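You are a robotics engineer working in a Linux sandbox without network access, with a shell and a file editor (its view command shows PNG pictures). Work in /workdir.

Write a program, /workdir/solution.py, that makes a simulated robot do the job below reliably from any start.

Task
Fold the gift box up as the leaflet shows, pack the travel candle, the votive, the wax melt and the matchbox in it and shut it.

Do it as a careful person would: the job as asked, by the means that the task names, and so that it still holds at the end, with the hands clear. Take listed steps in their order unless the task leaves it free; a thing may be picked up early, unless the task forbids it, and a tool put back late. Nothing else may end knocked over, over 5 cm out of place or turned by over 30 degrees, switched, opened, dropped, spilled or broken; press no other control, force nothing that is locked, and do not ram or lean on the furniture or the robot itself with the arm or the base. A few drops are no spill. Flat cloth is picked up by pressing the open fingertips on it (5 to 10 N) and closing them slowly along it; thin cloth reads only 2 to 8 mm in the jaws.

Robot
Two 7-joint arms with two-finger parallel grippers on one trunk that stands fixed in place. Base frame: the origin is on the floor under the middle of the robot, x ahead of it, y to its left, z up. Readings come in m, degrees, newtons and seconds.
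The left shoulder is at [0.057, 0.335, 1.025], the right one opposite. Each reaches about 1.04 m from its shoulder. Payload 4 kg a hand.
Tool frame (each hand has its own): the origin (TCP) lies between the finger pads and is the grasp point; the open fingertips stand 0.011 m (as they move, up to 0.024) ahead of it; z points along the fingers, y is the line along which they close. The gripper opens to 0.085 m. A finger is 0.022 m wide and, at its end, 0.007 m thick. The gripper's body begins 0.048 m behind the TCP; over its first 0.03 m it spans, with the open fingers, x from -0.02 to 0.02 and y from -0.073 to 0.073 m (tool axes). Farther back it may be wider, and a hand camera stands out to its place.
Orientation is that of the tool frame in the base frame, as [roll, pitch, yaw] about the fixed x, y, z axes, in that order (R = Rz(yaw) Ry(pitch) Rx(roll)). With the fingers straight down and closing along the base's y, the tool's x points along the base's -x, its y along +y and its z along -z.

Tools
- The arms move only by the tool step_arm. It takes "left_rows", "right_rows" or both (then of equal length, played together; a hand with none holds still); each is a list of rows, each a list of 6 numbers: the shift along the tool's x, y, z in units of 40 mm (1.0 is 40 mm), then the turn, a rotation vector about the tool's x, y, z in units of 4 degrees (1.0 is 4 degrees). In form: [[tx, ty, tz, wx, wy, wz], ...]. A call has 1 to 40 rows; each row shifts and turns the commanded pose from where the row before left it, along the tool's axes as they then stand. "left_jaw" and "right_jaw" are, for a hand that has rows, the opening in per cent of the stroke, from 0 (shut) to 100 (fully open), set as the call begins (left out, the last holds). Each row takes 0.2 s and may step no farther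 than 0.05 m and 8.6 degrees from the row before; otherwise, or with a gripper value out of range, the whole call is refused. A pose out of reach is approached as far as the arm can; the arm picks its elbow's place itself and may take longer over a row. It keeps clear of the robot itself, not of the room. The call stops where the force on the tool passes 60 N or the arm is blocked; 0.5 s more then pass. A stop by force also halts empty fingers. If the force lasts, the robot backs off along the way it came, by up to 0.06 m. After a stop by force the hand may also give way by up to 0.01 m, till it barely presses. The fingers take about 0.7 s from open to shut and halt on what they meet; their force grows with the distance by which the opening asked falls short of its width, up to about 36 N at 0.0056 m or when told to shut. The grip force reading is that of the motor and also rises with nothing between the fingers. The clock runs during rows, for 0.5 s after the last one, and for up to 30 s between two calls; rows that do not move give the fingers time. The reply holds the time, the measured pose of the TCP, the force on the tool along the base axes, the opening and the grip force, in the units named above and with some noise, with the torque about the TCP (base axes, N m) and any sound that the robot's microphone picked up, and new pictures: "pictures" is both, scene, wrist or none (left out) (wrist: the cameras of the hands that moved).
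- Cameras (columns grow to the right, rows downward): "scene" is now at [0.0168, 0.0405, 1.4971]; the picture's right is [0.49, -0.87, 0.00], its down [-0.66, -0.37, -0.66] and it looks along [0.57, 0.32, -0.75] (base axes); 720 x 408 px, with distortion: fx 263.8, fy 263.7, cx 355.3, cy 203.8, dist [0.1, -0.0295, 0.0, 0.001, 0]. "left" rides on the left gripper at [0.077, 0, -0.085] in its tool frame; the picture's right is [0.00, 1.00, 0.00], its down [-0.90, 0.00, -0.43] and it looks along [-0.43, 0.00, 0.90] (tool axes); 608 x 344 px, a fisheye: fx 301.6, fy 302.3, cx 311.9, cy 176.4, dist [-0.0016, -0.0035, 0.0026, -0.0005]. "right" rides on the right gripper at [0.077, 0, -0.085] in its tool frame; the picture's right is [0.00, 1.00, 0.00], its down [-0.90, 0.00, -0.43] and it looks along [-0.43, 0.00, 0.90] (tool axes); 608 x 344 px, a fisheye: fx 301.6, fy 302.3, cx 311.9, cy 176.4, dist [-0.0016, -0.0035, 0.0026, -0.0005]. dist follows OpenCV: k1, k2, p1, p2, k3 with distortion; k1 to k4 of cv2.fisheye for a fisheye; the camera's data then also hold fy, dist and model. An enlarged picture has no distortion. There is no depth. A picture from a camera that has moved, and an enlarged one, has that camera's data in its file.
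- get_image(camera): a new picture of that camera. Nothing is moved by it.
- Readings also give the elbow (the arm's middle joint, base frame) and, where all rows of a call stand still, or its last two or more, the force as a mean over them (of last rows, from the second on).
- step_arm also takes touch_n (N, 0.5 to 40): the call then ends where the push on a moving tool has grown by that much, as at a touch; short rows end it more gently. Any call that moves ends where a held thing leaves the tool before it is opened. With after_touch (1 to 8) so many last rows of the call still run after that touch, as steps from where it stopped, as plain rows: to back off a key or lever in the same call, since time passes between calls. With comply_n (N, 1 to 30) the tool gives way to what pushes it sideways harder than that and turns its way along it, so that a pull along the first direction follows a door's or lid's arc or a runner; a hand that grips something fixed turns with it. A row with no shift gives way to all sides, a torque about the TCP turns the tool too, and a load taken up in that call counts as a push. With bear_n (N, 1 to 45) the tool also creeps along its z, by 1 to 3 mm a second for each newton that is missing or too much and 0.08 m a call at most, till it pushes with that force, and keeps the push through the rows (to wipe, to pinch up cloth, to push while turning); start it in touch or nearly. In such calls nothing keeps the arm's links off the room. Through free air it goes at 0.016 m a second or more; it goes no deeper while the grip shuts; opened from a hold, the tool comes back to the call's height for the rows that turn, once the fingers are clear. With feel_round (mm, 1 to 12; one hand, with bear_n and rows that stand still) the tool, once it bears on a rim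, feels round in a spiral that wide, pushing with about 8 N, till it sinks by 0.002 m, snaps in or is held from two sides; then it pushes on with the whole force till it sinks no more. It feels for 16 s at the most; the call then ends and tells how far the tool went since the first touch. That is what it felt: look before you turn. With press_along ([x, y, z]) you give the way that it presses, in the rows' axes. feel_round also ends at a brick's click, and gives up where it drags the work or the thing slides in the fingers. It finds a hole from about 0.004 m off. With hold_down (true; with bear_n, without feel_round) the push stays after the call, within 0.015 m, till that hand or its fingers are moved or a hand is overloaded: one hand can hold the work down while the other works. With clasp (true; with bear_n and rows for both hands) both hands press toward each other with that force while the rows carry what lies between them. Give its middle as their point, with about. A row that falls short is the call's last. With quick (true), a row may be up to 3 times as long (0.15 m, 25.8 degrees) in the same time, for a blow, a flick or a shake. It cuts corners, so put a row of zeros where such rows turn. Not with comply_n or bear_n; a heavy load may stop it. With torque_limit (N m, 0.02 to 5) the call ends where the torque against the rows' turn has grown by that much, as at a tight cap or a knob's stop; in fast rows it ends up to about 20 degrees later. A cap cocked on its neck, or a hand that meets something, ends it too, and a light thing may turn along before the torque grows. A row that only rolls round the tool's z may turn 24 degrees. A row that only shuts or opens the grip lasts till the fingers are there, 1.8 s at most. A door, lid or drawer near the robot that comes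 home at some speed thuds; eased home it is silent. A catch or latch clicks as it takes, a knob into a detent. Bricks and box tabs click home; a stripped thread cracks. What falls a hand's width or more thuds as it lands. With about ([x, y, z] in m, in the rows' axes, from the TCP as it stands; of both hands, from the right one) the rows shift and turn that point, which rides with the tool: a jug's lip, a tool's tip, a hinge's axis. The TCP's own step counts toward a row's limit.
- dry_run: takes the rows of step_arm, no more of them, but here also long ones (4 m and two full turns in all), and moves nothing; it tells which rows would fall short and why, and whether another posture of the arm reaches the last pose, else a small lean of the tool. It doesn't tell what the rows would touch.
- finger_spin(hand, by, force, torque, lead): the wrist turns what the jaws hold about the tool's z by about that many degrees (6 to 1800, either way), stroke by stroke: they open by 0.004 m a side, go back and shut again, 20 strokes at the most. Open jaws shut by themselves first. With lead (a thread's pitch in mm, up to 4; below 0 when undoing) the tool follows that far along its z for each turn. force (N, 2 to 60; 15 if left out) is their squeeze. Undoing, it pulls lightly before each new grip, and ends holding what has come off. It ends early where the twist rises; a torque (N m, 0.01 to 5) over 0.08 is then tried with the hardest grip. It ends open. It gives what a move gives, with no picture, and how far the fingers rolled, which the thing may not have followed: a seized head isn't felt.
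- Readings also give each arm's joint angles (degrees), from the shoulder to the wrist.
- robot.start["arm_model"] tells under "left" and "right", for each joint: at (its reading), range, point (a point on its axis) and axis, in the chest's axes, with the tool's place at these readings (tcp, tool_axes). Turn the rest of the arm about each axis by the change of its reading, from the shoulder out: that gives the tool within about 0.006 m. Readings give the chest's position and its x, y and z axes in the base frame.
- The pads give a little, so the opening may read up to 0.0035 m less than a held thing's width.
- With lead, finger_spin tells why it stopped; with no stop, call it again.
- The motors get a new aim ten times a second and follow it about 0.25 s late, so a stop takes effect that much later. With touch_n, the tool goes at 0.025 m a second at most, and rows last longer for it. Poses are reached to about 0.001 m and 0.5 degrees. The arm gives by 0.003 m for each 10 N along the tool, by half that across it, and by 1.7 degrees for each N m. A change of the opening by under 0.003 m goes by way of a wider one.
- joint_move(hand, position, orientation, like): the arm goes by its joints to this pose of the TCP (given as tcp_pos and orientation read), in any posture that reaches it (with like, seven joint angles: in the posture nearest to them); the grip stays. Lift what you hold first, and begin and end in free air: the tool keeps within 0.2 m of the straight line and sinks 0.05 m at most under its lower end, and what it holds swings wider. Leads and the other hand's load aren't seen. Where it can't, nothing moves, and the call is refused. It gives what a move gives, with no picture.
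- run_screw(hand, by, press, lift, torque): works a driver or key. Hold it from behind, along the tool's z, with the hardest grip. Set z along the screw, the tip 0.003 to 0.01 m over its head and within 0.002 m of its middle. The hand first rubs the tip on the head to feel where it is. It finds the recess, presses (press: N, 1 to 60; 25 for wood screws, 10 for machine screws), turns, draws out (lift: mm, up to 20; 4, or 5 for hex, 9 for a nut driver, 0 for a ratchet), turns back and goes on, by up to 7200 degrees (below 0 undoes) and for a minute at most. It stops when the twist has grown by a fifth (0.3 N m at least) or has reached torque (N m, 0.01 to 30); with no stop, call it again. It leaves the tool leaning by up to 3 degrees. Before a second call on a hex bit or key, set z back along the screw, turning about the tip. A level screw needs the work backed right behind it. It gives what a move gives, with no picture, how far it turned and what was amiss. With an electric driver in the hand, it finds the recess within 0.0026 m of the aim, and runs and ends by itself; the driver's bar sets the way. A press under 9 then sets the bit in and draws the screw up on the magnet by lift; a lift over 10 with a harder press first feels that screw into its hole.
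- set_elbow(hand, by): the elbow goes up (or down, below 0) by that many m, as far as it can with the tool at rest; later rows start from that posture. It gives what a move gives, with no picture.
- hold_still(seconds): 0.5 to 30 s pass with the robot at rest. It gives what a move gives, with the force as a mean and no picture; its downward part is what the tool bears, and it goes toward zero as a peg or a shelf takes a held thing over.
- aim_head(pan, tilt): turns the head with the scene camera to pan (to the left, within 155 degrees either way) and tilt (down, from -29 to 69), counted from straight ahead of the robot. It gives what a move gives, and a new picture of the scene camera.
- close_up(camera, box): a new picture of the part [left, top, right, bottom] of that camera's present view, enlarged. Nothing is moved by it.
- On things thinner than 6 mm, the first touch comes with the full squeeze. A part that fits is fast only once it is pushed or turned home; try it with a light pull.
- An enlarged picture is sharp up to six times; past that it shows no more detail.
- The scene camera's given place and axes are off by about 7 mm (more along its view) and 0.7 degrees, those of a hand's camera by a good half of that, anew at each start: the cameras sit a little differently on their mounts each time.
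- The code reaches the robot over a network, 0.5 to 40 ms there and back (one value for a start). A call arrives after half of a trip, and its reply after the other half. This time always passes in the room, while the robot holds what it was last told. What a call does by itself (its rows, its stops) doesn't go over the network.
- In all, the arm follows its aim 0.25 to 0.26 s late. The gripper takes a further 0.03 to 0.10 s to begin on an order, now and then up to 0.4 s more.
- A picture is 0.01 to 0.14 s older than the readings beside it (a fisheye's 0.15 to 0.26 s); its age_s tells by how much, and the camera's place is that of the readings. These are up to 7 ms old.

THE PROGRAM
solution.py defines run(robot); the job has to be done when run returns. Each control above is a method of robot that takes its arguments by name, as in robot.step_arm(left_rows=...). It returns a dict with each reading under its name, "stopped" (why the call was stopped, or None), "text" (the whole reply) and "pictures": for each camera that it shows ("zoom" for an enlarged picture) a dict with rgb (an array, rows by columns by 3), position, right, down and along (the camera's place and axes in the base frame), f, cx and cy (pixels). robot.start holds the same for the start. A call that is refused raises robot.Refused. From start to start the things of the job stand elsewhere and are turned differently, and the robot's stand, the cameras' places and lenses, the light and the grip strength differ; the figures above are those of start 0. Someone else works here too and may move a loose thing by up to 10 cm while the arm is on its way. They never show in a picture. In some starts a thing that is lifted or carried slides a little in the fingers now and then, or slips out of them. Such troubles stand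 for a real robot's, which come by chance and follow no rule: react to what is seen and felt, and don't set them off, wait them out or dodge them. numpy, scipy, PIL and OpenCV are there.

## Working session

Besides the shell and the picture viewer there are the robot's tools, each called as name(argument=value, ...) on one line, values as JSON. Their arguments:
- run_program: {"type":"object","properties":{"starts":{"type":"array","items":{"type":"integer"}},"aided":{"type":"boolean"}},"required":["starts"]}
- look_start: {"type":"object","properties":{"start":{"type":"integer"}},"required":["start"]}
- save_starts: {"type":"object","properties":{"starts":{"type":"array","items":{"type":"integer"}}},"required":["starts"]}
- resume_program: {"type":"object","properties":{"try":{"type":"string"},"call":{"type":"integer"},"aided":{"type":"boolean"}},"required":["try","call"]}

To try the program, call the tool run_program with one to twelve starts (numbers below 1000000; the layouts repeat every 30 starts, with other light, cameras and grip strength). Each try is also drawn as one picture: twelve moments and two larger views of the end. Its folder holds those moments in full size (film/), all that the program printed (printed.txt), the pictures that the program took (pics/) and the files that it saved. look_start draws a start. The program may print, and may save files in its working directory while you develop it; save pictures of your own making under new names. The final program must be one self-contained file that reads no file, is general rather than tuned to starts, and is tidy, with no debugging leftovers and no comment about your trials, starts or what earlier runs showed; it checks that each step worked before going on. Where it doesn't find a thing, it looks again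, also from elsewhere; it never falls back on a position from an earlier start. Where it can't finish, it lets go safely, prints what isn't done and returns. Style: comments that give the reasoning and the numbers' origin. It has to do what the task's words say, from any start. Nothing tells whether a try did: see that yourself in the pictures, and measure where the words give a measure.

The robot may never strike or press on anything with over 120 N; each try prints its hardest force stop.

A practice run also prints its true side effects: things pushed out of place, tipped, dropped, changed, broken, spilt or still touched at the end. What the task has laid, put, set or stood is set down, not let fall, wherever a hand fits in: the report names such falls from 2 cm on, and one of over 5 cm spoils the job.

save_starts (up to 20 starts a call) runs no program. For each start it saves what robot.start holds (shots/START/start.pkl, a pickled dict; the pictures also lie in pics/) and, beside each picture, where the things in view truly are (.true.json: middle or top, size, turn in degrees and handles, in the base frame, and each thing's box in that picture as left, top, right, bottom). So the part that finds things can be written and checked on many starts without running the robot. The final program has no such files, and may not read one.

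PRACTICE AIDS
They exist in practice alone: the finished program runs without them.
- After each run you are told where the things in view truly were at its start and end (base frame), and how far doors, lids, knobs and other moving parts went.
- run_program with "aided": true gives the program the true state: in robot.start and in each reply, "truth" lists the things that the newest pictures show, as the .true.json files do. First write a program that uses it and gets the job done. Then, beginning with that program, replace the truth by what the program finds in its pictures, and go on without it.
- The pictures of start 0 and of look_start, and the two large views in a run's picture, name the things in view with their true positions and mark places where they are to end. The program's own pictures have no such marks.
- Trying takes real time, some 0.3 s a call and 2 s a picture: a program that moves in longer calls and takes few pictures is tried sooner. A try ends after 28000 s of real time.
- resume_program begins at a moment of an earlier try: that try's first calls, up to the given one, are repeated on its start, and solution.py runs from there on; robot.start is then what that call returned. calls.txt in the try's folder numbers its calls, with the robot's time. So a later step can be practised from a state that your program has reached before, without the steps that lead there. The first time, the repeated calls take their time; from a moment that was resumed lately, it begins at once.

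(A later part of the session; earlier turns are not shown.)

```bash
cd /workdir; ./F 63 66 67 75 79 82 84 85 | sed 's/ [LR]\[[^]]*\]F\[[-0-9 ]* \(2[3-9]\|3[0-3]\)\]//;s/split:[0-9]* //' | cut -c1-120
```

```text
/workdir/runs/072_start63
hold 0.8s worker left cam (-90, -180 margin 12 holder [11.6 27.7 7.6] [3.3 -35.8 44.9] [1.7 0.2 21.7]
L[3.3 -156.4 5.6]F[0 -0 -1] w0.1,0.0 g17 f0 t-0 i-0 LS85 RS82
L[1.9 -138.2 30.4]F[1 -1 0] w0.1,0.0 g17 f4 t38 i6 LS85 RS82
L[2.2 -153.6 3.7]F[-0 0 0] w0.1,0.0 g17 f1 t26 i2 LS85 RS82
L[1.5 -47.3 39.2]F[1 0 5] w0.1,0.0 g14 f89 t78 i12 LS87 RS85
L[1.8 -130 61.9]F[-0 -0 0] w0.1,0.0 g17 f44 t38 i3 LS85 RS85
L[2.3 -136.5 58.3]F[1 0 -0] w33.9,0.0 g0 f44 t38 i3 LS85 RS85
L[2.2 -72.7 37.9]F[0 -1 2] w34.7,0.0 g0 f78 t58 i5 LS85 RS85
L[1.9 -51.6 33.5]F[1 -2 4] w35.8,0.0 g1 f91 t69 i8 LS86 RS85
L[1.6 -47.9 21.9]F[2 -2 12] w39.4,0.0 g8 f91 t98 i15 LS91 RS91
L[1.4 -48.3 11.3]F[1 -2 12] w41.3,0.0 g11 f91 t99 i49 LS91 RS91
press:776 L[1.4 -48.5 11.2]F[3 -1 8] w40.6,0.0 g6 f90 t98 i47 LS91 RS91
L[1.4 -49.8 9.8]F[3 4 15] w39.8,0.0 g14 f89 t99 i55 LS91 RS91
L[1.2 -50.1 9.4]F[1 11 12] w40.1,0.0 g14 f88 t99 i56 LS91 RS91
work:1303 L[1.2 -50 9.9]F[-1 0 3] w40.1,0.0 g5 f88 t98 i55 LS91 RS91
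STOP stopped in row 3 (left hand: the held thing left the tool; 
L[-20.9 -57.4 74.9]F[1 -1 -1] w33.7,0.0 g0 f52 t49 i28 LS85 RS85
L[-20.9 -57.4 74.9]F[1 -1 -1] w33.7,0.0 g0 f52 t49 i28 LS85 RS85
look3 0.88 at [471 49 195] err [-2.3 1.5] -0.1 f55/52 t48 i26 LS81/85 LFE94/87  RS90/85 RFE92/87 
hold 1.3s worker left cam (-90, -180 margin 11 holder [12.3 26.7 7.5] [3 -35.8 44.9] [0.5 0 21.7]
L[2.5 -130.6 60.7]F[0 0 -1] w0.0,0.0 g19 f51 t49 i28 LS85 RS85
L[2.4 -137 60.5]F[-1 -0 1] w34.2,0.0 g0 f51 t49 i28 LS85 RS85
L[3.1 -75.1 38.7]F[0 -0 1] w34.2,0.0 g0 f60 t61 i29 LS85 RS85
L[2.6 -54.1 33.9]F[0 -2 1] w34.2,0.0 g1 f81 t61 i31 LS85 RS84
L[2.8 -49.3 19.6]F[-0 -1 4] w34.2,0.0 g0 f87 t78 i46 LS86 RS86
L[2.6 -49.9 6.8]F[0 0 2] w34.9,0.0 g1 f86 t85 i46 LS88 RS88
press:776 L[3.7 -51.2 2.5]F[-1 2 1] w34.3,0.0 g1 f86 t85 i49 LS88 RS88
L[3.2 -54.8 2.5]F[3 4 -0] w24.4,0.0 g7 f87 t60 i93 LS86 RS86
L[3.4 -61.1 2.7]F[1 4 0] w9.7,0.0 g10 f90 t71 i109 LS87 RS87
heard: click, click
L[-26.1 -62.2 9.3]F[0 1 1] w12.4,0.0 g1 f89 t81 i98 LS88 RS88
work:1301 L[-26.1 -61.2 9.1]F[0 3 -0] w9.5,0.0 g3 f89 t81 i99 LS88 RS88
travel:954 L[-26.8 -61.1 9.2]F[-0 1 1] R[51.7 -56.6 64.9]F[1 0 1] w9.5,0.0 g3 f89 t81 i99 LS88 RS88
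press_home:1313 L[-27 -61 9.2]F[-1 1 -0] R[50.7 -56.4 41.6]F[0 0 1] w9.5,0.0 g3 f89 t81 i99 LS88 RS88
press:776 L[-26.9 -61.1 9.2]F[-0 0 -0] R[50.9 -56.2 41.1]F[-1 -1 15] w9.5,0.0 g2 f89 t84 i96 LS88 RS88
press:776 L[-26.8 -61.1 9.2]F[-1 0 -0] w9.5,0.0 g2 f90 t92 i89 LS89 RS89
press:776 L[-26.7 -60.9 9.2]F[-1 0 0] R[51.2 -55.8 39.9]F[0 -2 42] w9.5,0.0 g2 f90 t93 i88 LS89 RS89
press_home:1316 L[-27.1 -61.1 9.3]F[1 1 -0] R[58 -51 55.8]F[1 -0 0] w9.5,0.0 g3 f89 t93 i88 LS89 RS89
press_home:1316 L[-26.8 -61.1 9.2]F[-0 -0 0] R[58 -50.9 81.2]F[0 0 0] w9.5,0.0 g2 f89 t93 i88 LS89 RS89
work:1303 L[-26.6 -60.1 10.4]F[-0 0 0] R[58.3 -49.8 81]F[-0 0 0] w34.5,0.0 g0 f89 t92 i87 LS89 RS89
L[-26.3 -60.4 79]F[1 0 -1] R[58.2 -49.8 81]F[0 0 0] w34.5,0.0 g0 f89 t92 i87 LS89 RS89
look3 0.84 at [471 49 195] err [-2.2 -0.2] -0.0 f87 t87/92 i92/87 LS83/89 LFE89  RS91 RFE89 
ALL DONE
/workdir/runs/072_start66
hold 44.2s worker left cam (-90, -180 margin 16 holder [-17 24.3 7.2] [12 -25.6 -44.9] [0.7 0.6 18.6]
L[0.2 -161 4.6]F[1 -0 0] w0.0,0.0 g22 f0 t-0 i-0 LS84 RS84
L[0 -136.7 29.6]F[1 -3 0] w0.0,0.0 g17 f7 t36 i8 LS84 RS84
L[-1.6 -149.8 1.7]F[0 -1 -1] w0.0,0.0 g22 f1 t24 i5 LS84 RS84
L[-0.7 -47.4 40.3]F[0 0 4] w0.0,0.0 g18 f89 t74 i14 LS86 RS86
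L[-0.3 -129.6 63.1]F[1 1 0] w0.0,0.0 g22 f44 t36 i5 LS84 RS85
L[-0.6 -137.1 58.1]F[-0 0 0] w33.9,0.0 g0 f44 t36 i5 LS84 RS85
L[-0.5 -76.1 37.8]F[-2 0 3] w33.9,0.0 g1 f75 t58 i7 LS84 RS85
L[-0.6 -53.6 33.2]F[0 -2 6] w35.6,0.0 g1 f91 t68 i11 LS85 RS86
L[-0.7 -48.8 22.5]F[-0 -1 10] w37.7,0.0 g5 f91 t98 i18 LS91 RS91
L[-0.7 -49.5 10.6]F[2 -0 11] w40.1,0.0 g9 f91 t98 i52 LS91 RS91
press:776 L[-0.7 -49.5 10.6]F[1 -2 7] w40.1,0.0 g6 f90 t98 i52 LS91 RS91
L[-0.7 -49.9 10.5]F[2 2 16] w39.5,0.0 g13 f89 t99 i55 LS91 RS91
L[-0.8 -50.7 10.4]F[2 10 11] w39.3,0.0 g13 f88 t99 i56 LS91 RS91
STOP stopped in row 3 (left hand: the held thing left the tool; 
work:1303 L[-1 -60.3 9]F[4 -5 10] w37.5,0.0 g12 f66 t63 i42 LS84 RS85
work:1303 L[-1 -60.3 9]F[4 -5 10] w37.5,0.0 g12 f66 t63 i42 LS84 RS85
STOP stopped in row 4 (left hand: the held thing left the tool; 
L[-23.6 -58.8 74.8]F[-0 -1 0] w34.2,0.0 g0 f50 t57 i30 LS84 RS85
L[-23.6 -58.8 74.8]F[-0 -1 0] w34.2,0.0 g0 f50 t57 i30 LS84 RS85
look3 0.90 at [573 120 195] err [-0.3 3.3] 0.2 f52 t55 i31 LS83 LFE90/85  RS86 RFE92/89 
hold 1.0s worker left cam (-90, -180 margin 16 holder [-18.1 24.2 7.1] [11.8 -25.4 -45.4] [-0.4 0.6 19.4]
L[1 -134.5 63.2]F[-1 0 2] w0.0,0.0 g21 f50 t57 i30 LS84 RS85
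L[-2.2 -138 58.6]F[0 0 1] w34.0,0.0 g0 f50 t57 i30 LS84 RS85
L[-2.1 -76 38]F[-0 -0 1] w34.0,0.0 g0 f59 t61 i30 LS84 RS85
L[-2.3 -55.4 32.3]F[-1 -2 0] w34.5,0.0 g1 f77 t66 i32 LS84 RS85
L[-2.1 -49.5 18]F[-0 -0 3] w34.5,0.0 g1 f86 t81 i48 LS86 RS87
L[-3 -51.1 4.9]F[-1 2 1] w34.5,0.0 g1 f86 t80 i54 LS87 RS87
press:776 L[-2.4 -51.7 2.6]F[-0 3 3] w34.5,0.0 g2 f86 t81 i54 LS87 RS87
STOP stopped in row 4 (left hand: the held thing left the tool; 
L[-1 -56 2.7]F[-1 5 1] w22.7,0.0 g3 f88 t81 i78 LS87 RS87
L[-1 -56 2.7]F[-1 5 1] w22.7,0.0 g3 f88 t81 i78 LS87 RS87
L[-1 -61.3 2.8]F[-2 7 -0] w9.3,0.0 g13 f90 t72 i108 LS87 RS87
heard: click, click
L[-24.7 -62.2 10]F[2 3 0] w13.1,0.0 g1 f89 t81 i98 LS88 RS88
work:1301 L[-24.8 -61.3 9.7]F[2 4 0] w9.5,0.0 g15 f89 t81 i99 LS88 RS88
travel:954 L[-24.5 -61.3 9.8]F[1 -1 -0] R[53 -58.1 62.7]F[-1 -1 -1] w9.5,0.0 g16 f89 t81 i99 LS88 RS88
press_home:1313 L[-24.6 -61.4 9.7]F[-0 -1 -0] R[52.1 -57.1 41.5]F[1 -0 1] w9.5,0.0 g15 f89 t81 i99 LS88 RS88
press:776 L[-24.6 -61.4 9.7]F[-1 -0 -0] R[52.1 -57.2 41.3]F[-0 -0 14] w9.5,0.0 g15 f90 t81 i99 LS88 RS88
press:776 L[-25.5 -60.9 9.8]F[-1 -0 -0] w9.5,0.0 g15 f90 t87 i94 LS88 RS88
press:776 L[-25.4 -61 9.7]F[-1 0 -0] R[51.7 -58 39.9]F[0 0 41] w9.1,0.0 g15 f90 t93 i88 LS89 RS89
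press_home:1316 L[-24.8 -61.2 10.1]F[0 -0 0] R[61.9 -50 43]F[-0 -1 -0] w9.6,0.0 g16 f90 t93 i88 LS89 RS89
press_home:1316 L[-24.6 -61.1 9.8]F[-1 -0 0] R[62.8 -49.2 80.7]F[-1 0 0] w9.6,0.0 g15 f90 t93 i88 LS89 RS89
work:1303 L[-25.6 -60.9 10.9]F[-0 0 0] R[61.7 -49.4 80.8]F[-0 -0 0] w33.5,0.0 g0 f89 t91 i88 LS89 RS89
L[-27.9 -61.8 78.8]F[0 -0 0] R[61.7 -49.4 80.9]F[-0 -0 0] w33.5,0.0 g0 f89 t91 i88 LS89 RS89
look3 0.91 at [575 121 195] err [-1.7 0.9] -0.2 f89 t87/91 i92/88 LS84/89 LFE89  RS89 RFE89 
ALL DONE
/workdir/runs/072_start67
hold 0.8s worker left cam (-90, -180 margin 16 holder [-14 26.9 7.6] [14 -24.4 -60.2] [0.5 -0 23.6]
L[0.1 -152.7 6.2]F[1 0 -0] w0.2,0.0 g14 f0 t0 i0 LS82 RS83
L[-1 -137.2 29.8]F[-1 -0 -2] w0.2,0.0 g14 f6 t36 i8 LS82 RS83
L[-0.8 -152.4 3.8]F[-0 0 -0] w0.2,0.0 g13 f1 t26 i5 LS82 RS83
L[0.5 -47.8 39.9]F[0 0 4] w0.2,0.0 g11 f87 t76 i15 LS84 RS85
L[0.7 -129.1 61.9]F[-0 -0 0] w0.2,0.0 g14 f43 t36 i5 LS84 RS85
L[-1.8 -137 59]F[-0 0 2] w33.8,0.0 g0 f43 t36 i5 LS84 RS85
L[-0.3 -75.1 37.9]F[-1 -1 4] w34.4,0.0 g0 f74 t60 i8 LS84 RS85
L[-0.2 -54.4 33.5]F[-0 -4 6] w35.7,0.0 g1 f91 t66 i12 LS85 RS85
L[-0.5 -48.6 23.2]F[-0 -0 8] w39.2,0.0 g3 f91 t96 i16 LS90 RS91
L[-0.5 -48.9 11.8]F[1 2 10] w41.8,0.0 g5 f91 t98 i43 LS91 RS91
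press:776 L[-0.5 -49.1 11.8]F[1 2 6] w41.8,0.0 g6 f90 t98 i43 LS91 RS91
L[-0.6 -50.8 10.6]F[2 4 15] w38.8,0.0 g11 f89 t99 i55 LS91 RS91
L[-0.5 -50.3 10.1]F[0 12 10] w39.1,0.0 g11 f88 t99 i56 LS91 RS91
work:1303 L[-0.5 -49.8 12.4]F[-1 0 3] w39.6,0.0 g2 f88 t98 i49 LS91 RS91
STOP stopped in row 3 (left hand: the held thing left the tool; 
L[-28.6 -62.9 80.1]F[0 -1 -0] w33.5,0.0 g0 f52 t57 i29 LS84 RS86
L[-28.6 -62.9 80.1]F[0 -1 -0] w33.5,0.0 g0 f52 t57 i29 LS84 RS86
look3 0.98 at [399 -126 180] err [-0.3 1.6] -0.3 f52 t55 i32/29 LS83 LFE91/88  RS86 RFE90 
hold 1.1s worker left cam (-90, -180 margin 16 holder [-13.6 28.5 7.4] [14 -24.5 -60.2] [0.4 -0.8 23.6]
L[2.1 -130.3 62.2]F[0 0 -0] w0.0,0.0 g17 f51 t57 i29 LS84 RS86
L[-1.6 -136.7 60.2]F[-0 0 -1] w34.0,0.0 g0 f51 t57 i29 LS84 RS86
L[-0.9 -74.5 37.6]F[-1 -0 0] w34.0,0.0 g0 f61 t63 i29 LS84 RS86
L[-2.4 -53.2 31.7]F[0 -4 2] w34.9,0.0 g1 f81 t65 i31 LS84 RS86
L[-1.8 -48.5 19.3]F[-1 -1 4] w34.3,0.0 g1 f88 t79 i46 LS86 RS86
L[-1.3 -49.4 6.2]F[-1 0 2] w35.4,0.0 g2 f86 t87 i43 LS88 RS88
press:776 L[-0.4 -50.1 2.4]F[-1 2 2] w34.1,0.0 g1 f86 t87 i46 LS88 RS88
L[-0.5 -52.7 2.5]F[-2 4 0] w29.7,0.0 g12 f85 t53 i89 LS85 RS86
L[-1 -53.7 2.6]F[-2 11 0] w27.5,0.0 g17 f86 t41 i102 LS85 RS86
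work:1303 L[-0.5 -53.5 2.8]F[1 -0 1] w34.0,0.0 g0 f85 t68 i71 LS86 RS86
L[-19.9 -63.4 77]F[-1 -0 0] w34.0,0.0 g0 f52 t46 i54 LS84 RS86
look3 0.95 at [402 -124 177] err [-0.6 1.4] -0.3 f52 t56/46 i55 LS83 LFE90/86  RS83 RFE90/87 
hold 1.9s worker left cam (-90, -180 margin 5 holder [-12.8 27.8 7.3] [12.7 -24.9 -63] [0.1 0.8 23.1]
L[0 -129.8 62.2]F[-0 1 0] w0.0,0.0 g17 f52 t46 i54 LS84 RS86
L[-2.8 -137.5 58.6]F[-1 1 1] w34.0,0.0 g0 f52 t46 i54 LS84 RS86
L[-1.3 -75.4 36.5]F[0 1 -0] w34.0,0.0 g0 f52 t51 i54 LS84 RS86
L[-1.9 -54.7 33.1]F[-1 -3 2] w34.3,0.0 g2 f79 t55 i54 LS84 RS85
L[-0.7 -50.4 18]F[1 -2 2] w35.1,0.0 g2 f83 t64 i64 LS85 RS85
L[-0.3 -51.8 4.8]F[0 1 1] w34.2,0.0 g2 f84 t64 i67 LS85 RS85
press:776 L[-0.1 -52.2 2.6]F[-1 1 3] w35.0,0.0 g1 f84 t63 i68 LS85 RS85
L[-0.4 -53.1 2.4]F[-2 5 1] w30.8,0.0 g17 f84 t36 i100 LS85 RS85
L[-0.1 -54 2.4]F[-2 13 -4] w29.8,0.0 g17 f84 t34 i102 LS85 RS85
work:1303 L[-0.7 -54.2 3]F[0 -1 1] w35.7,0.0 g3 f78 t51 i75 LS85 RS85
STOP stopped in row 4 (left hand: the held thing left the tool; 
L[-21.1 -64.5 79]F[-0 -1 0] w33.5,0.0 g0 f52 t46 i56 LS84 RS85
L[-21.1 -64.5 79]F[-0 -1 0] w33.5,0.0 g0 f52 t46 i56 LS84 RS85
look3 0.97 at [404 -123 176] err [-0.6 1.3] -0.5 f52 t56/46 i55 LS82 LFE90/86  RS84 RFE90/87 
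stageplan 39.7s goal [400 -125 739.8 180] [16, 8, 7, 7, 16, 16, 7, 16]
look2 0.98 at [404 -123 175] err [-0.3 1.2] -0.4 f53 t54/46 i55 LS85 LFE90/86  RS84 RFE90/87 
look2 0.99 at [404 -124 180] err [0.8 0.8] 0.4 f53 t53/46 i55 LS85 LFE90/86  RS84 RFE90/87 
hold 42.7s worker left cam (-90, -180 margin 13 holder [-14.3 27.3 7.4] [13.6 -24 -60.8] [1.5 0.7 22.7]
L[-1.5 -130.4 61.1]F[-0 -1 -0] w0.0,0.0 g17 f51 t46 i56 LS84 RS85
L[-1 -136.9 59.4]F[-1 -0 0] w34.1,0.0 g0 f51 t46 i56 LS84 RS85
L[-2.9 -75.5 37]F[0 0 -0] w34.1,0.0 g0 f52 t49 i56 LS84 RS85
L[-2.1 -54.6 33.7]F[-0 -3 2] w34.4,0.0 g1 f80 t52 i56 LS84 RS85
L[-2 -50.8 19.4]F[0 -2 2] w34.7,0.0 g1 f83 t63 i65 LS85 RS85
L[-1.7 -52.2 6.1]F[-1 -0 1] w34.7,0.0 g1 f83 t63 i69 LS85 RS85
press:776 L[-0.6 -52.4 2.4]F[-1 0 2] w34.7,0.0 g1 f83 t63 i68 LS85 RS85
L[-0.7 -53.5 2.6]F[-1 3 0] w30.5,0.0 g20 f85 t31 i104 LS84 RS85
L[-1.3 -53.6 2.6]F[-2 11 -3] w30.5,0.0 g18 f84 t30 i106 LS85 RS85
work:1303 L[-0.5 -55.2 3.2]F[-0 -2 1] w37.0,0.0 g5 f76 t44 i62 LS84 RS85
STOP stopped in row 4 (left hand: the held thing left the tool; 
L[-26.4 -61.9 78.2]F[-1 0 -1] w33.5,0.0 g0 f42 t57 i59 LS84 RS85
L[-26.4 -61.9 78.2]F[-1 0 -1] w33.5,0.0 g0 f42 t57 i59 LS84 RS85
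look3 0.91 at [403 -123 179] err [-0.4 1.2] -0.1 f43 t55 i57 LS82 LFE90  RS85 RFE90 
FAILED Failed('the card did not stay folded' fold_next:2105 < attempt:2111 < run:2231
/workdir/runs/072_start75
hold 0.9s worker right cam (-90, 0 margin 16 holder [3 27.6 7.6] [2.5 28.2 75] [-0.8 0.8 19.6]
R[-1.6 -155.2 5.6]F[-0 -0 0] w0.0,0.0 g32 f0 t-0 i-0 LS82 RS83
R[3 -139 29.6]F[-1 -2 0] w0.0,0.0 g30 f7 t33 i7 LS82 RS83
R[3.1 -154.2 2.6]F[0 -0 0] w0.0,0.0 g32 f1 t23 i3 LS82 RS83
R[0.6 -48.2 39.8]F[0 1 5] w0.0,0.0 g30 f90 t74 i14 LS84 RS84
R[2.2 -127.6 62.8]F[2 -0 -0] w0.0,0.0 g32 f45 t36 i3 LS85 RS85
R[1.2 -136 59.4]F[0 -0 -0] w0.0,34.3 g0 f45 t36 i3 LS85 RS85
R[0.8 -74.1 37.6]F[1 -2 1] w0.0,34.3 g0 f81 t53 i5 LS85 RS85
R[-0.8 -52.9 33.5]F[-0 -1 6] w0.0,35.4 g1 f91 t68 i9 LS85 RS85
R[-0.6 -48.9 21.6]F[-3 -1 15] w0.0,38.0 g9 f91 t99 i17 LS91 RS91
R[-0.4 -49.9 11.3]F[-3 -1 16] w0.0,40.2 g15 f90 t99 i53 LS91 RS91
press:776 R[-0.4 -50.2 11.2]F[-4 -2 9] w0.0,39.8 g13 f90 t99 i54 LS91 RS91
R[-1.2 -50.7 11.2]F[-9 3 24] w0.0,39.8 g27 f89 t99 i55 LS91 RS91
R[-0.7 -51 11.5]F[-8 11 20] w0.0,39.8 g26 f88 t99 i56 LS91 RS91
work:1303 R[-0.6 -51 11.8]F[-0 0 3] w0.0,39.3 g14 f88 t99 i56 LS91 RS91
STOP stopped in row 3 (right hand: the held thing left the tool; 
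R[25.7 -61.1 76.8]F[0 0 0] w0.0,34.0 g0 f51 t58 i30 LS86 RS86
R[25.7 -61.1 76.8]F[0 0 0] w0.0,34.0 g0 f51 t58 i30 LS86 RS86
look3 0.97 at [473 -218 345] err [0.2 1.2] -0.2 f51 t56 i34/30 LS89/86 LFE94/90  RS85 RFE94/91 
hold 0.8s worker right cam (-90, 0 margin 15 holder [-3 27.8 7.6] [12 25.5 75.2] [0.4 -0.1 19.6]
R[0.7 -128.6 62.5]F[1 -1 -0] w0.0,0.0 g33 f51 t58 i30 LS86 RS86
R[1.7 -138 58.7]F[-0 0 1] w0.0,34.1 g0 f51 t58 i30 LS86 RS86
R[0.7 -76 36.7]F[1 -0 0] w0.0,34.1 g0 f60 t64 i30 LS86 RS86
R[2.2 -54.7 32.1]F[-0 -3 1] w0.0,34.4 g1 f80 t64 i32 LS86 RS86
R[0.9 -50.5 16.6]F[-1 1 3] w0.0,34.2 g0 f86 t84 i46 LS88 RS88
R[1.2 -51.7 4.6]F[0 2 1] w0.0,34.3 g1 f86 t86 i48 LS88 RS88
press:776 R[0.5 -51 2.5]F[0 2 3] w0.0,34.3 g1 f86 t86 i49 LS88 RS88
R[1 -55.4 2.6]F[1 3 4] w0.0,22.5 g5 f88 t90 i68 LS88 RS88
R[0.5 -60.5 2.8]F[1 2 4] w0.0,9.1 g19 f90 t72 i109 LS87 RS87
R[28.7 -61.8 7.1]F[-1 0 0] w0.0,13.7 g1 f89 t79 i100 LS88 RS88
work:1301 R[28.4 -60.7 6.9]F[0 3 -0] w0.0,9.0 g22 f90 t79 i101 LS88 RS88
skipping press_home
work:1303 R[28.6 -62.1 8.6]F[-0 0 -0] w0.0,34.5 g0 f89 t80 i99 LS88 RS88
R[27.7 -63 77.6]F[0 1 1] w0.0,34.5 g0 f89 t80 i99 LS88 RS88
look3 0.99 at [468 -214 345] err [0.6 1] 0.2 f87/89 t87/80 i92/99 LS88 LFE89  RS86 RFE89 
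ALL DONE
/workdir/runs/072_start79
hold 0.9s worker left cam (-90, -180 margin 16 holder [18 26.1 7.6] [2.3 -28.1 -105.3] [-0 -0.6 20.2]
L[-1.4 -155.7 5.6]F[1 -1 -0] w0.1,0.0 g16 f0 t-0 i-0 LS82 RS85
L[-0.6 -139.5 30.4]F[-0 -0 0] w0.1,0.0 g11 f6 t34 i5 LS82 RS85
L[-0.7 -154.2 4.2]F[0 0 0] w0.1,0.0 g16 f0 t24 i2 LS82 RS85
L[-1.8 -47.4 39.2]F[1 -1 6] w0.1,0.0 g11 f91 t75 i13 LS85 RS86
L[-0.5 -129.8 60.9]F[0 -0 0] w0.1,0.0 g16 f46 t36 i2 LS85 RS85
L[0.2 -135.7 59.7]F[0 -1 1] w33.7,0.0 g0 f46 t36 i2 LS85 RS85
L[-0.3 -72.4 38]F[0 -0 2] w33.7,0.0 g0 f81 t54 i4 LS85 RS85
L[-0 -52.8 34.8]F[-0 -3 4] w35.6,0.0 g0 f91 t66 i8 LS85 RS85
L[-0.3 -47.6 21.8]F[3 -3 10] w39.5,0.0 g5 f91 t97 i18 LS91 RS91
L[-0.6 -48.6 9.3]F[1 -2 8] w40.8,0.0 g5 f91 t98 i51 LS91 RS91
press:776 L[-0.7 -48.6 8.9]F[1 -1 7] w40.8,0.0 g5 f91 t98 i51 LS91 RS91
L[-0.7 -49.2 8.3]F[1 4 12] w40.4,0.0 g10 f89 t98 i54 LS91 RS91
L[-0.8 -50.1 7.9]F[0 10 10] w40.4,0.0 g10 f88 t99 i56 LS91 RS91
work:1303 L[-0.5 -49.6 9.7]F[0 -0 3] w35.0,0.0 g1 f88 t96 i46 LS90 RS90
STOP stopped in row 1 (left hand: the held thing left the tool; 
STOP stopped in row 3 (left hand: the held thing left the tool; 
L[-21.7 -58.3 71.2]F[-1 -0 -1] w33.6,0.0 g0 f52 t57 i26 LS85 RS85
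L[-21.7 -58.3 71.2]F[-1 -0 -1] w33.6,0.0 g0 f52 t57 i26 LS85 RS85
L[-21.7 -58.3 71.2]F[-1 -0 -1] w33.6,0.0 g0 f52 t57 i26 LS85 RS85
look3 0.94 at [537 145 195] err [0.4 0.8] 0.7 f56/52 t53/57 i28 LS87 LFE92/83  RS84 RFE92/83 
hold 1.1s worker left cam (-90, -180 margin 16 holder [18 25.6 7.5] [2.3 -27.6 -104.9] [-0.5 -0.6 20.4]
L[-2.4 -129.5 63.2]F[0 -0 -0] w0.0,0.0 g17 f52 t57 i26 LS85 RS85
L[-1 -137.2 58.9]F[-1 0 0] w34.1,0.0 g0 f52 t57 i26 LS85 RS85
L[0 -75.9 36.7]F[-1 -1 1] w34.1,0.0 g0 f62 t63 i30 LS84 RS84
L[-0.1 -54.7 32.1]F[-0 -3 2] w34.8,0.0 g2 f80 t64 i32 LS84 RS84
L[1.2 -49.3 17.8]F[1 -1 4] w34.8,0.0 g1 f88 t78 i49 LS86 RS86
L[1.1 -50.6 5.1]F[-1 1 1] w34.8,0.0 g1 f86 t85 i46 LS88 RS88
press:776 L[2 -50.9 2.3]F[-0 2 3] w34.8,0.0 g2 f86 t85 i47 LS88 RS88
L[1.7 -53.2 2.4]F[4 4 5] w24.9,0.0 g7 f87 t77 i75 LS87 RS87
L[2.3 -60.9 2.6]F[2 7 4] w9.2,0.0 g21 f90 t71 i109 LS87 RS87
heard: click, click
L[-27.4 -61.9 7.9]F[1 1 0] w12.8,0.0 g1 f89 t81 i98 LS88 RS88
work:1301 L[-27.2 -61.1 7.5]F[-0 2 0] w9.5,0.0 g3 f89 t82 i99 LS88 RS88
travel:954 L[-28.8 -61 7.6]F[-1 -0 -0] R[46 -57.5 65.5]F[-0 -0 -0] w9.5,0.0 g4 f89 t82 i99 LS88 RS88
press_home:1313 L[-28.9 -61 7.6]F[0 -0 -0] R[45.5 -56.2 41.4]F[1 0 1] w9.5,0.0 g3 f89 t82 i99 LS88 RS88
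press:776 L[-28.8 -61 7.5]F[-1 -0 -0] R[45.3 -56 41.1]F[-1 -0 14] w9.5,0.0 g3 f89 t84 i97 LS88 RS88
press:776 L[-28.7 -61 7.5]F[-1 0 0] w9.5,0.0 g4 f90 t92 i88 LS89 RS89
press:776 L[-28.8 -61.1 8.1]F[-1 -0 -0] R[46.1 -56.3 40]F[-1 -0 41] w9.5,0.0 g3 f90 t94 i87 LS89 RS89
press_home:1316 L[-28.9 -60.8 8.1]F[0 0 1] R[56.3 -47.6 42.2]F[-0 1 -1] w9.5,0.0 g3 f89 t94 i87 LS90 RS90
press_home:1316 L[-28.7 -61 7.7]F[-1 -0 -1] R[56 -47.4 79.5]F[-2 -0 0] w9.5,0.0 g3 f89 t94 i87 LS90 RS90
work:1303 L[-28.4 -60 8.8]F[-0 -0 0] R[56.2 -46.8 79.2]F[-0 -0 -0] w34.0,0.0 g0 f89 t92 i86 LS90 RS90
L[-28.5 -61.1 77.5]F[0 -1 0] R[56.1 -46.8 79.2]F[-1 0 1] w34.0,0.0 g0 f89 t92 i86 LS90 RS90
look3 0.98 at [536 147 195] err [0.1 0.9] 0.0 f92/89 t87/92 i92/86 LS89 LFE89  RS87/90 RFE89 
ALL DONE
/workdir/runs/072_start82
hold 10.1s worker left cam (-90, -180 margin 9 holder [-12.4 28.1 7.1] [20 -19.6 -44.8] [-0.7 -0.8 20.7]
L[0.7 -154.5 5.7]F[1 -0 0] w0.0,0.0 g27 f0 t0 i0 LS86 RS84
L[-1 -137.9 30.1]F[-0 -1 -1] w0.0,0.0 g27 f4 t34 i10 LS86 RS84
L[-2.1 -152.8 3.4]F[-1 -0 0] w0.0,0.0 g27 f1 t25 i7 LS86 RS84
L[-1.5 -47.7 39.8]F[-0 -1 6] w0.0,0.0 g24 f91 t71 i18 LS87 RS86
L[-2.2 -127.8 60.8]F[-0 0 0] w0.0,0.0 g28 f46 t34 i7 LS86 RS84
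L[-2.7 -135.5 60.1]F[-0 -1 -2] w33.8,0.0 g0 f46 t34 i7 LS86 RS84
L[-1.4 -73.7 38.7]F[-1 -1 4] w33.8,0.0 g1 f78 t52 i10 LS86 RS84
L[-2.1 -53.2 33.7]F[-0 -2 4] w34.3,0.0 g0 f91 t65 i13 LS86 RS85
L[-1.9 -48.5 21.1]F[1 -1 9] w36.2,0.0 g4 f91 t98 i24 LS91 RS91
STOP stopped in row 3 (left hand: the held thing left the tool; 
L[-1.7 -48.5 5.8]F[-2 1 1] w35.1,0.0 g2 f88 t94 i34 LS89 RS89
L[-1.7 -48.5 5.8]F[-2 1 1] w35.1,0.0 g2 f88 t94 i34 LS89 RS89
press:776 L[-0.8 -49.4 2.4]F[-1 1 3] w35.1,0.0 g2 f87 t95 i35 LS89 RS89
L[-1 -55 2.5]F[-0 -0 4] w22.0,0.0 g1 f88 t80 i79 LS87 RS87
L[-0.8 -61.1 2.7]F[0 2 2] w9.2,0.0 g21 f90 t71 i109 LS87 RS87
L[-28.6 -60.7 8]F[-1 1 0] w13.3,0.0 g0 f89 t75 i103 LS87 RS87
work:1301 L[-28.5 -60.7 8]F[0 1 -0] w9.3,0.0 g17 f90 t76 i105 LS88 RS88
skipping press_home
work:1303 L[-28.7 -60.9 9.2]F[0 0 -0] w34.3,0.0 g0 f89 t76 i102 LS88 RS88
L[-28.6 -60.3 77.6]F[0 -0 -0] w34.3,0.0 g0 f89 t76 i102 LS88 RS88
look3 0.84 at [527 46 196] err [0.4 -1.9] -0.0 f88 t87/76 i92/102 LS92/88 LFE89  RS84/88 RFE89 
ALL DONE
/workdir/runs/072_start84
hold 0.8s worker right cam (-90, 0 margin 8 holder [13.4 26.1 7.1] [14.1 24.3 90] [0.9 -0 20]
R[-0.7 -156.6 6.1]F[0 0 0] w0.0,0.2 g18 f0 t-0 i-0 LS84 RS83
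R[2.4 -138.2 30.2]F[1 -0 -0] w0.0,0.2 g18 f7 t33 i8 LS84 RS83
R[2.9 -154.4 4]F[0 -1 1] w0.0,0.2 g18 f1 t23 i5 LS84 RS83
R[1.5 -48.3 39.6]F[-1 -2 9] w0.0,0.2 g12 f91 t70 i18 LS84 RS84
R[1 -128.6 61.9]F[-1 0 -1] w0.0,0.2 g18 f46 t34 i6 LS84 RS84
R[2.9 -136.9 59.5]F[1 -0 -0] w0.0,34.3 g0 f46 t34 i6 LS84 RS84
R[1.3 -73.7 37.6]F[2 -1 3] w0.0,34.3 g1 f79 t54 i8 LS84 RS84
R[1.2 -52.8 34.2]F[-1 -3 4] w0.0,36.3 g1 f91 t64 i12 LS84 RS84
R[1.3 -48.3 20.4]F[-0 -1 9] w0.0,41.0 g6 f91 t98 i18 LS91 RS91
R[1.3 -49.3 10.6]F[-2 1 11] w0.0,41.6 g8 f90 t99 i47 LS91 RS91
press:776 R[1.2 -49.7 10.6]F[-1 0 7] w0.0,41.1 g8 f90 t99 i48 LS91 RS91
R[1.5 -50.3 5.8]F[-1 9 10] w0.0,43.0 g10 f88 t99 i56 LS91 RS91
R[1 -50.4 6.6]F[-0 15 9] w0.0,42.0 g10 f88 t99 i56 LS91 RS91
work:1303 R[1 -50.3 8.1]F[1 -1 1] w0.0,41.5 g7 f88 t98 i56 LS91 RS91
STOP stopped in row 3 (right hand: the held thing left the tool; 
STOP stopped in row 3 (right hand: the held thing left the tool; 
R[27.4 -60.8 79.9]F[-0 0 0] w0.0,34.0 g0 f52 t58 i31 LS86 RS85
R[27.4 -60.8 79.9]F[-0 0 0] w0.0,34.0 g0 f52 t58 i31 LS86 RS85
R[27.4 -60.8 79.9]F[-0 0 0] w0.0,34.0 g0 f52 t58 i31 LS86 RS85
look3 0.96 at [398 -221 0] err [1.1 2.2] -0.2 f56/51 t57 i30 LS84 LFE92  RS85 RFE93/90 
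hold 1.0s worker right cam (-90, 0 margin 7 holder [11.5 25.7 7] [14 24.5 90.4] [0.5 -0.5 20.4]
R[0.1 -130.6 62.5]F[1 -0 0] w0.0,0.0 g17 f51 t58 i31 LS86 RS85
R[0.7 -138.3 58.5]F[-0 1 -0] w0.0,34.0 g0 f51 t58 i31 LS86 RS85
R[1 -75.7 37.4]F[-0 -1 0] w0.0,34.0 g0 f58 t63 i31 LS86 RS85
R[1.1 -55.8 32.5]F[1 -3 1] w0.0,34.4 g1 f76 t65 i33 LS86 RS85
R[1.6 -51.5 17.3]F[0 1 1] w0.0,34.4 g1 f85 t84 i47 LS88 RS88
R[1 -51.8 4.2]F[-0 2 1] w0.0,34.4 g2 f85 t86 i48 LS89 RS89
press:776 R[1.4 -51.8 2.1]F[0 2 4] w0.0,34.4 g1 f85 t86 i49 LS89 RS89
R[1.2 -54.5 2.3]F[1 5 4] w0.0,25.3 g6 f87 t71 i82 LS86 RS86
R[1 -60.5 3]F[1 5 1] w0.0,9.3 g16 f90 t71 i109 LS87 RS87
heard: click, click
R[27 -61.8 7.4]F[0 0 -0] w0.0,13.5 g1 f89 t82 i97 LS88 RS88
work:1301 R[26.9 -60.9 7.5]F[-0 2 -0] w0.0,9.5 g4 f89 t82 i99 LS88 RS88
travel:954 L[-49.9 -60.9 64.4]F[0 1 0] R[26.4 -61.1 7.6]F[0 0 1] w0.0,9.5 g4 f89 t82 i99 LS88 RS88
press_home:1313 L[-49.6 -60.6 41.5]F[0 0 1] R[26.4 -61.1 7.6]F[-0 -0 1] w0.0,9.5 g3 f89 t82 i99 LS88 RS88
press:776 L[-49.6 -60.3 41.1]F[0 -1 14] R[26.5 -61.1 7.6]F[0 -0 -0] w0.0,9.5 g4 f90 t83 i98 LS88 RS88
press:776 R[26.4 -61 7.6]F[1 -0 0] w0.0,9.5 g4 f90 t92 i89 LS89 RS89
press:776 L[-48.9 -60.1 39.9]F[0 0 41] R[27.3 -60.9 7.5]F[1 -1 -0] w0.0,9.5 g4 f90 t94 i87 LS89 RS89
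press_home:1316 L[-56.6 -48.8 41.1]F[0 -1 -1] R[26.6 -61.2 7.8]F[0 -1 0] w0.0,9.5 g4 f89 t94 i87 LS90 RS90
press_home:1316 L[-54.2 -47.8 81.4]F[1 0 0] R[26.4 -61.1 7.6]F[0 0 0] w0.0,9.5 g4 f89 t94 i87 LS90 RS90
work:1303 L[-54.2 -47.8 81.1]F[0 -0 -0] R[26.4 -61.1 8.7]F[0 0 0] w0.0,33.9 g0 f89 t92 i87 LS90 RS90
L[-54.2 -47.8 81.2]F[0 -0 1] R[25.8 -61.7 77.4]F[-0 0 -0] w0.0,33.9 g0 f89 t92 i87 LS90 RS90
look3 0.97 at [399 -224 -0] err [0 3.1] 0.2 f95/89 t87/92 i92/87 LS90 LFE89  RS89 RFE89 
ALL DONE
/workdir/runs/072_start85
hold 0.8s worker left cam (-90, -180 margin 15 holder [16.5 25.2 7.4] [2.6 -27.9 -104.7] [-0.3 -0.9 21.1]
L[1.4 -155.4 5.8]F[0 -0 -0] w0.0,0.0 g20 f0 t-0 i-0 LS82 RS83
L[1.3 -139.4 30.1]F[-0 -1 -1] w0.0,0.0 g16 f5 t27 i15 LS82 RS83
L[1.5 -153.8 3.4]F[1 0 -0] w0.0,0.0 g21 f1 t20 i11 LS82 RS83
L[0.5 -47.5 40.4]F[-0 -1 6] w0.0,0.0 g15 f92 t64 i24 LS82 RS82
L[1.4 -128.4 60.5]F[1 0 -0] w0.0,0.0 g20 f46 t30 i12 LS82 RS82
L[0.7 -136.7 60.8]F[1 -1 0] w33.7,0.0 g0 f46 t30 i12 LS82 RS82
L[-0.1 -75.2 39.4]F[1 -1 2] w33.7,0.0 g0 f80 t43 i14 LS82 RS82
L[-0.7 -53.7 35.3]F[-1 -3 4] w35.6,0.0 g0 f92 t56 i17 LS82 RS82
L[-0.8 -47.7 28]F[3 -1 18] w40.4,0.0 g14 f92 t64 i30 LS82 RS82
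L[-1.7 -52.4 13.6]F[-1 -5 13] w41.4,0.0 g7 f90 t67 i22 LS83 RS83
press:776 L[-2 -52.4 12.6]F[1 -5 8] w40.9,0.0 g7 f90 t67 i22 LS83 RS83
L[-1.7 -52.5 6.5]F[-2 -2 8] w42.8,0.0 g5 f89 t69 i22 LS83 RS83
L[-0.9 -57.2 5.7]F[-2 -0 5] w40.7,0.0 g3 f84 t68 i21 LS83 RS83
work:1303 L[-0.7 -56.5 7.9]F[0 -0 5] w39.8,0.0 g2 f86 t66 i20 LS83 RS83
STOP stopped in row 3 (left hand: the held thing left the tool; 
L[-26.3 -61.8 77.9]F[0 -0 1] w34.4,0.0 g0 f51 t38 i13 LS83 RS83
L[-26.3 -61.8 77.9]F[0 -0 1] w34.4,0.0 g0 f51 t38 i13 LS83 RS83
look3 0.95 at [515 91 195] err [-1.3 1.2] -0.1 f51 t46/38 i3/13 LS81 LFE90  RS85 RFE88/91 
hold 1.1s worker left cam (-90, -180 margin 16 holder [17.2 25.7 7.3] [2.5 -27.7 -104.7] [0.7 -0.2 20.9]
L[1.9 -129.3 61.1]F[-1 -1 0] w0.0,0.0 g21 f51 t38 i13 LS83 RS83
L[0.5 -136.7 60.7]F[-0 -0 0] w34.0,0.0 g0 f51 t38 i13 LS83 RS83
L[0.1 -74.2 38.6]F[-1 -1 3] w34.7,0.0 g1 f76 t52 i15 LS83 RS83
L[0.4 -54 34.1]F[0 -2 2] w34.7,0.0 g0 f91 t59 i18 LS83 RS83
L[0.2 -48.2 22.9]F[1 -1 9] w37.0,0.0 g4 f91 t66 i60 LS84 RS84
L[0.1 -48.7 12.5]F[-0 -1 11] w38.8,0.0 g6 f91 t66 i84 LS85 RS85
press:776 L[0.3 -49.7 10.5]F[0 -1 7] w36.6,0.0 g2 f89 t70 i80 LS86 RS86
STOP stopped in row 4 (left hand: the held thing left the tool; 
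L[1 -54.4 2.9]F[-1 4 -0] w24.0,0.0 g4 f87 t61 i93 LS86 RS86
L[1 -54.4 2.9]F[-1 4 -0] w24.0,0.0 g4 f87 t61 i93 LS86 RS86
L[1.2 -60.7 2.7]F[-1 2 -2] w9.4,0.0 g13 f90 t62 i118 LS86 RS86
L[-25.8 -59.5 10.8]F[4 3 0] w13.8,0.0 g2 f90 t58 i113 LS86 RS86
work:1301 L[-26.1 -60.6 10.3]F[2 3 0] w9.9,0.0 g3 f91 t59 i119 LS86 RS86
travel:954 L[-26.6 -60.6 10]F[-1 -1 2] R[50.5 -54.4 64]F[0 1 1] w9.9,0.0 g3 f91 t60 i118 LS87 RS87
press_home:1313 L[-26.6 -60.6 10]F[-0 0 -0] R[50.1 -54 43.7]F[1 1 1] w9.9,0.0 g3 f91 t60 i118 LS87 RS87
heard: click, click
press:776 L[-26.5 -60.8 9.9]F[-0 -0 0] R[50.3 -53.2 41.4]F[-1 1 13] w9.9,0.0 g3 f90 t80 i100 LS88 RS88
press:776 L[-26.4 -60.6 9.9]F[-1 -0 -0] w9.9,0.0 g3 f90 t89 i92 LS89 RS89
press:776 L[-26.4 -60.8 10]F[-1 0 0] R[50.9 -52.8 40]F[-1 1 41] w9.9,0.0 g2 f91 t92 i89 LS89 RS89
press_home:1316 L[-27.2 -60.7 10.3]F[0 -0 0] R[59.7 -46.9 47.3]F[-0 1 -0] w9.9,0.0 g3 f89 t92 i89 LS89 RS89
press_home:1316 L[-26.8 -60.8 10.1]F[1 -0 1] R[59.4 -48 79.8]F[0 0 0] w9.9,0.0 g3 f89 t92 i89 LS89 RS89
work:1303 L[-26.8 -60.8 11.3]F[0 0 -0] R[59.4 -48.1 79.6]F[-0 -0 0] w34.3,0.0 g0 f89 t90 i89 LS89 RS89
L[-25.5 -60 81.7]F[-0 -0 -0] R[59.4 -48.1 79.5]F[1 0 -1] w34.3,0.0 g0 f89 t90 i89 LS89 RS89
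look3 0.89 at [515 93 195] err [-2.2 0.2] -0.1 f89 t87/90 i92/89 LS83/89 LFE89  RS90 RFE89 
ALL DONE
```

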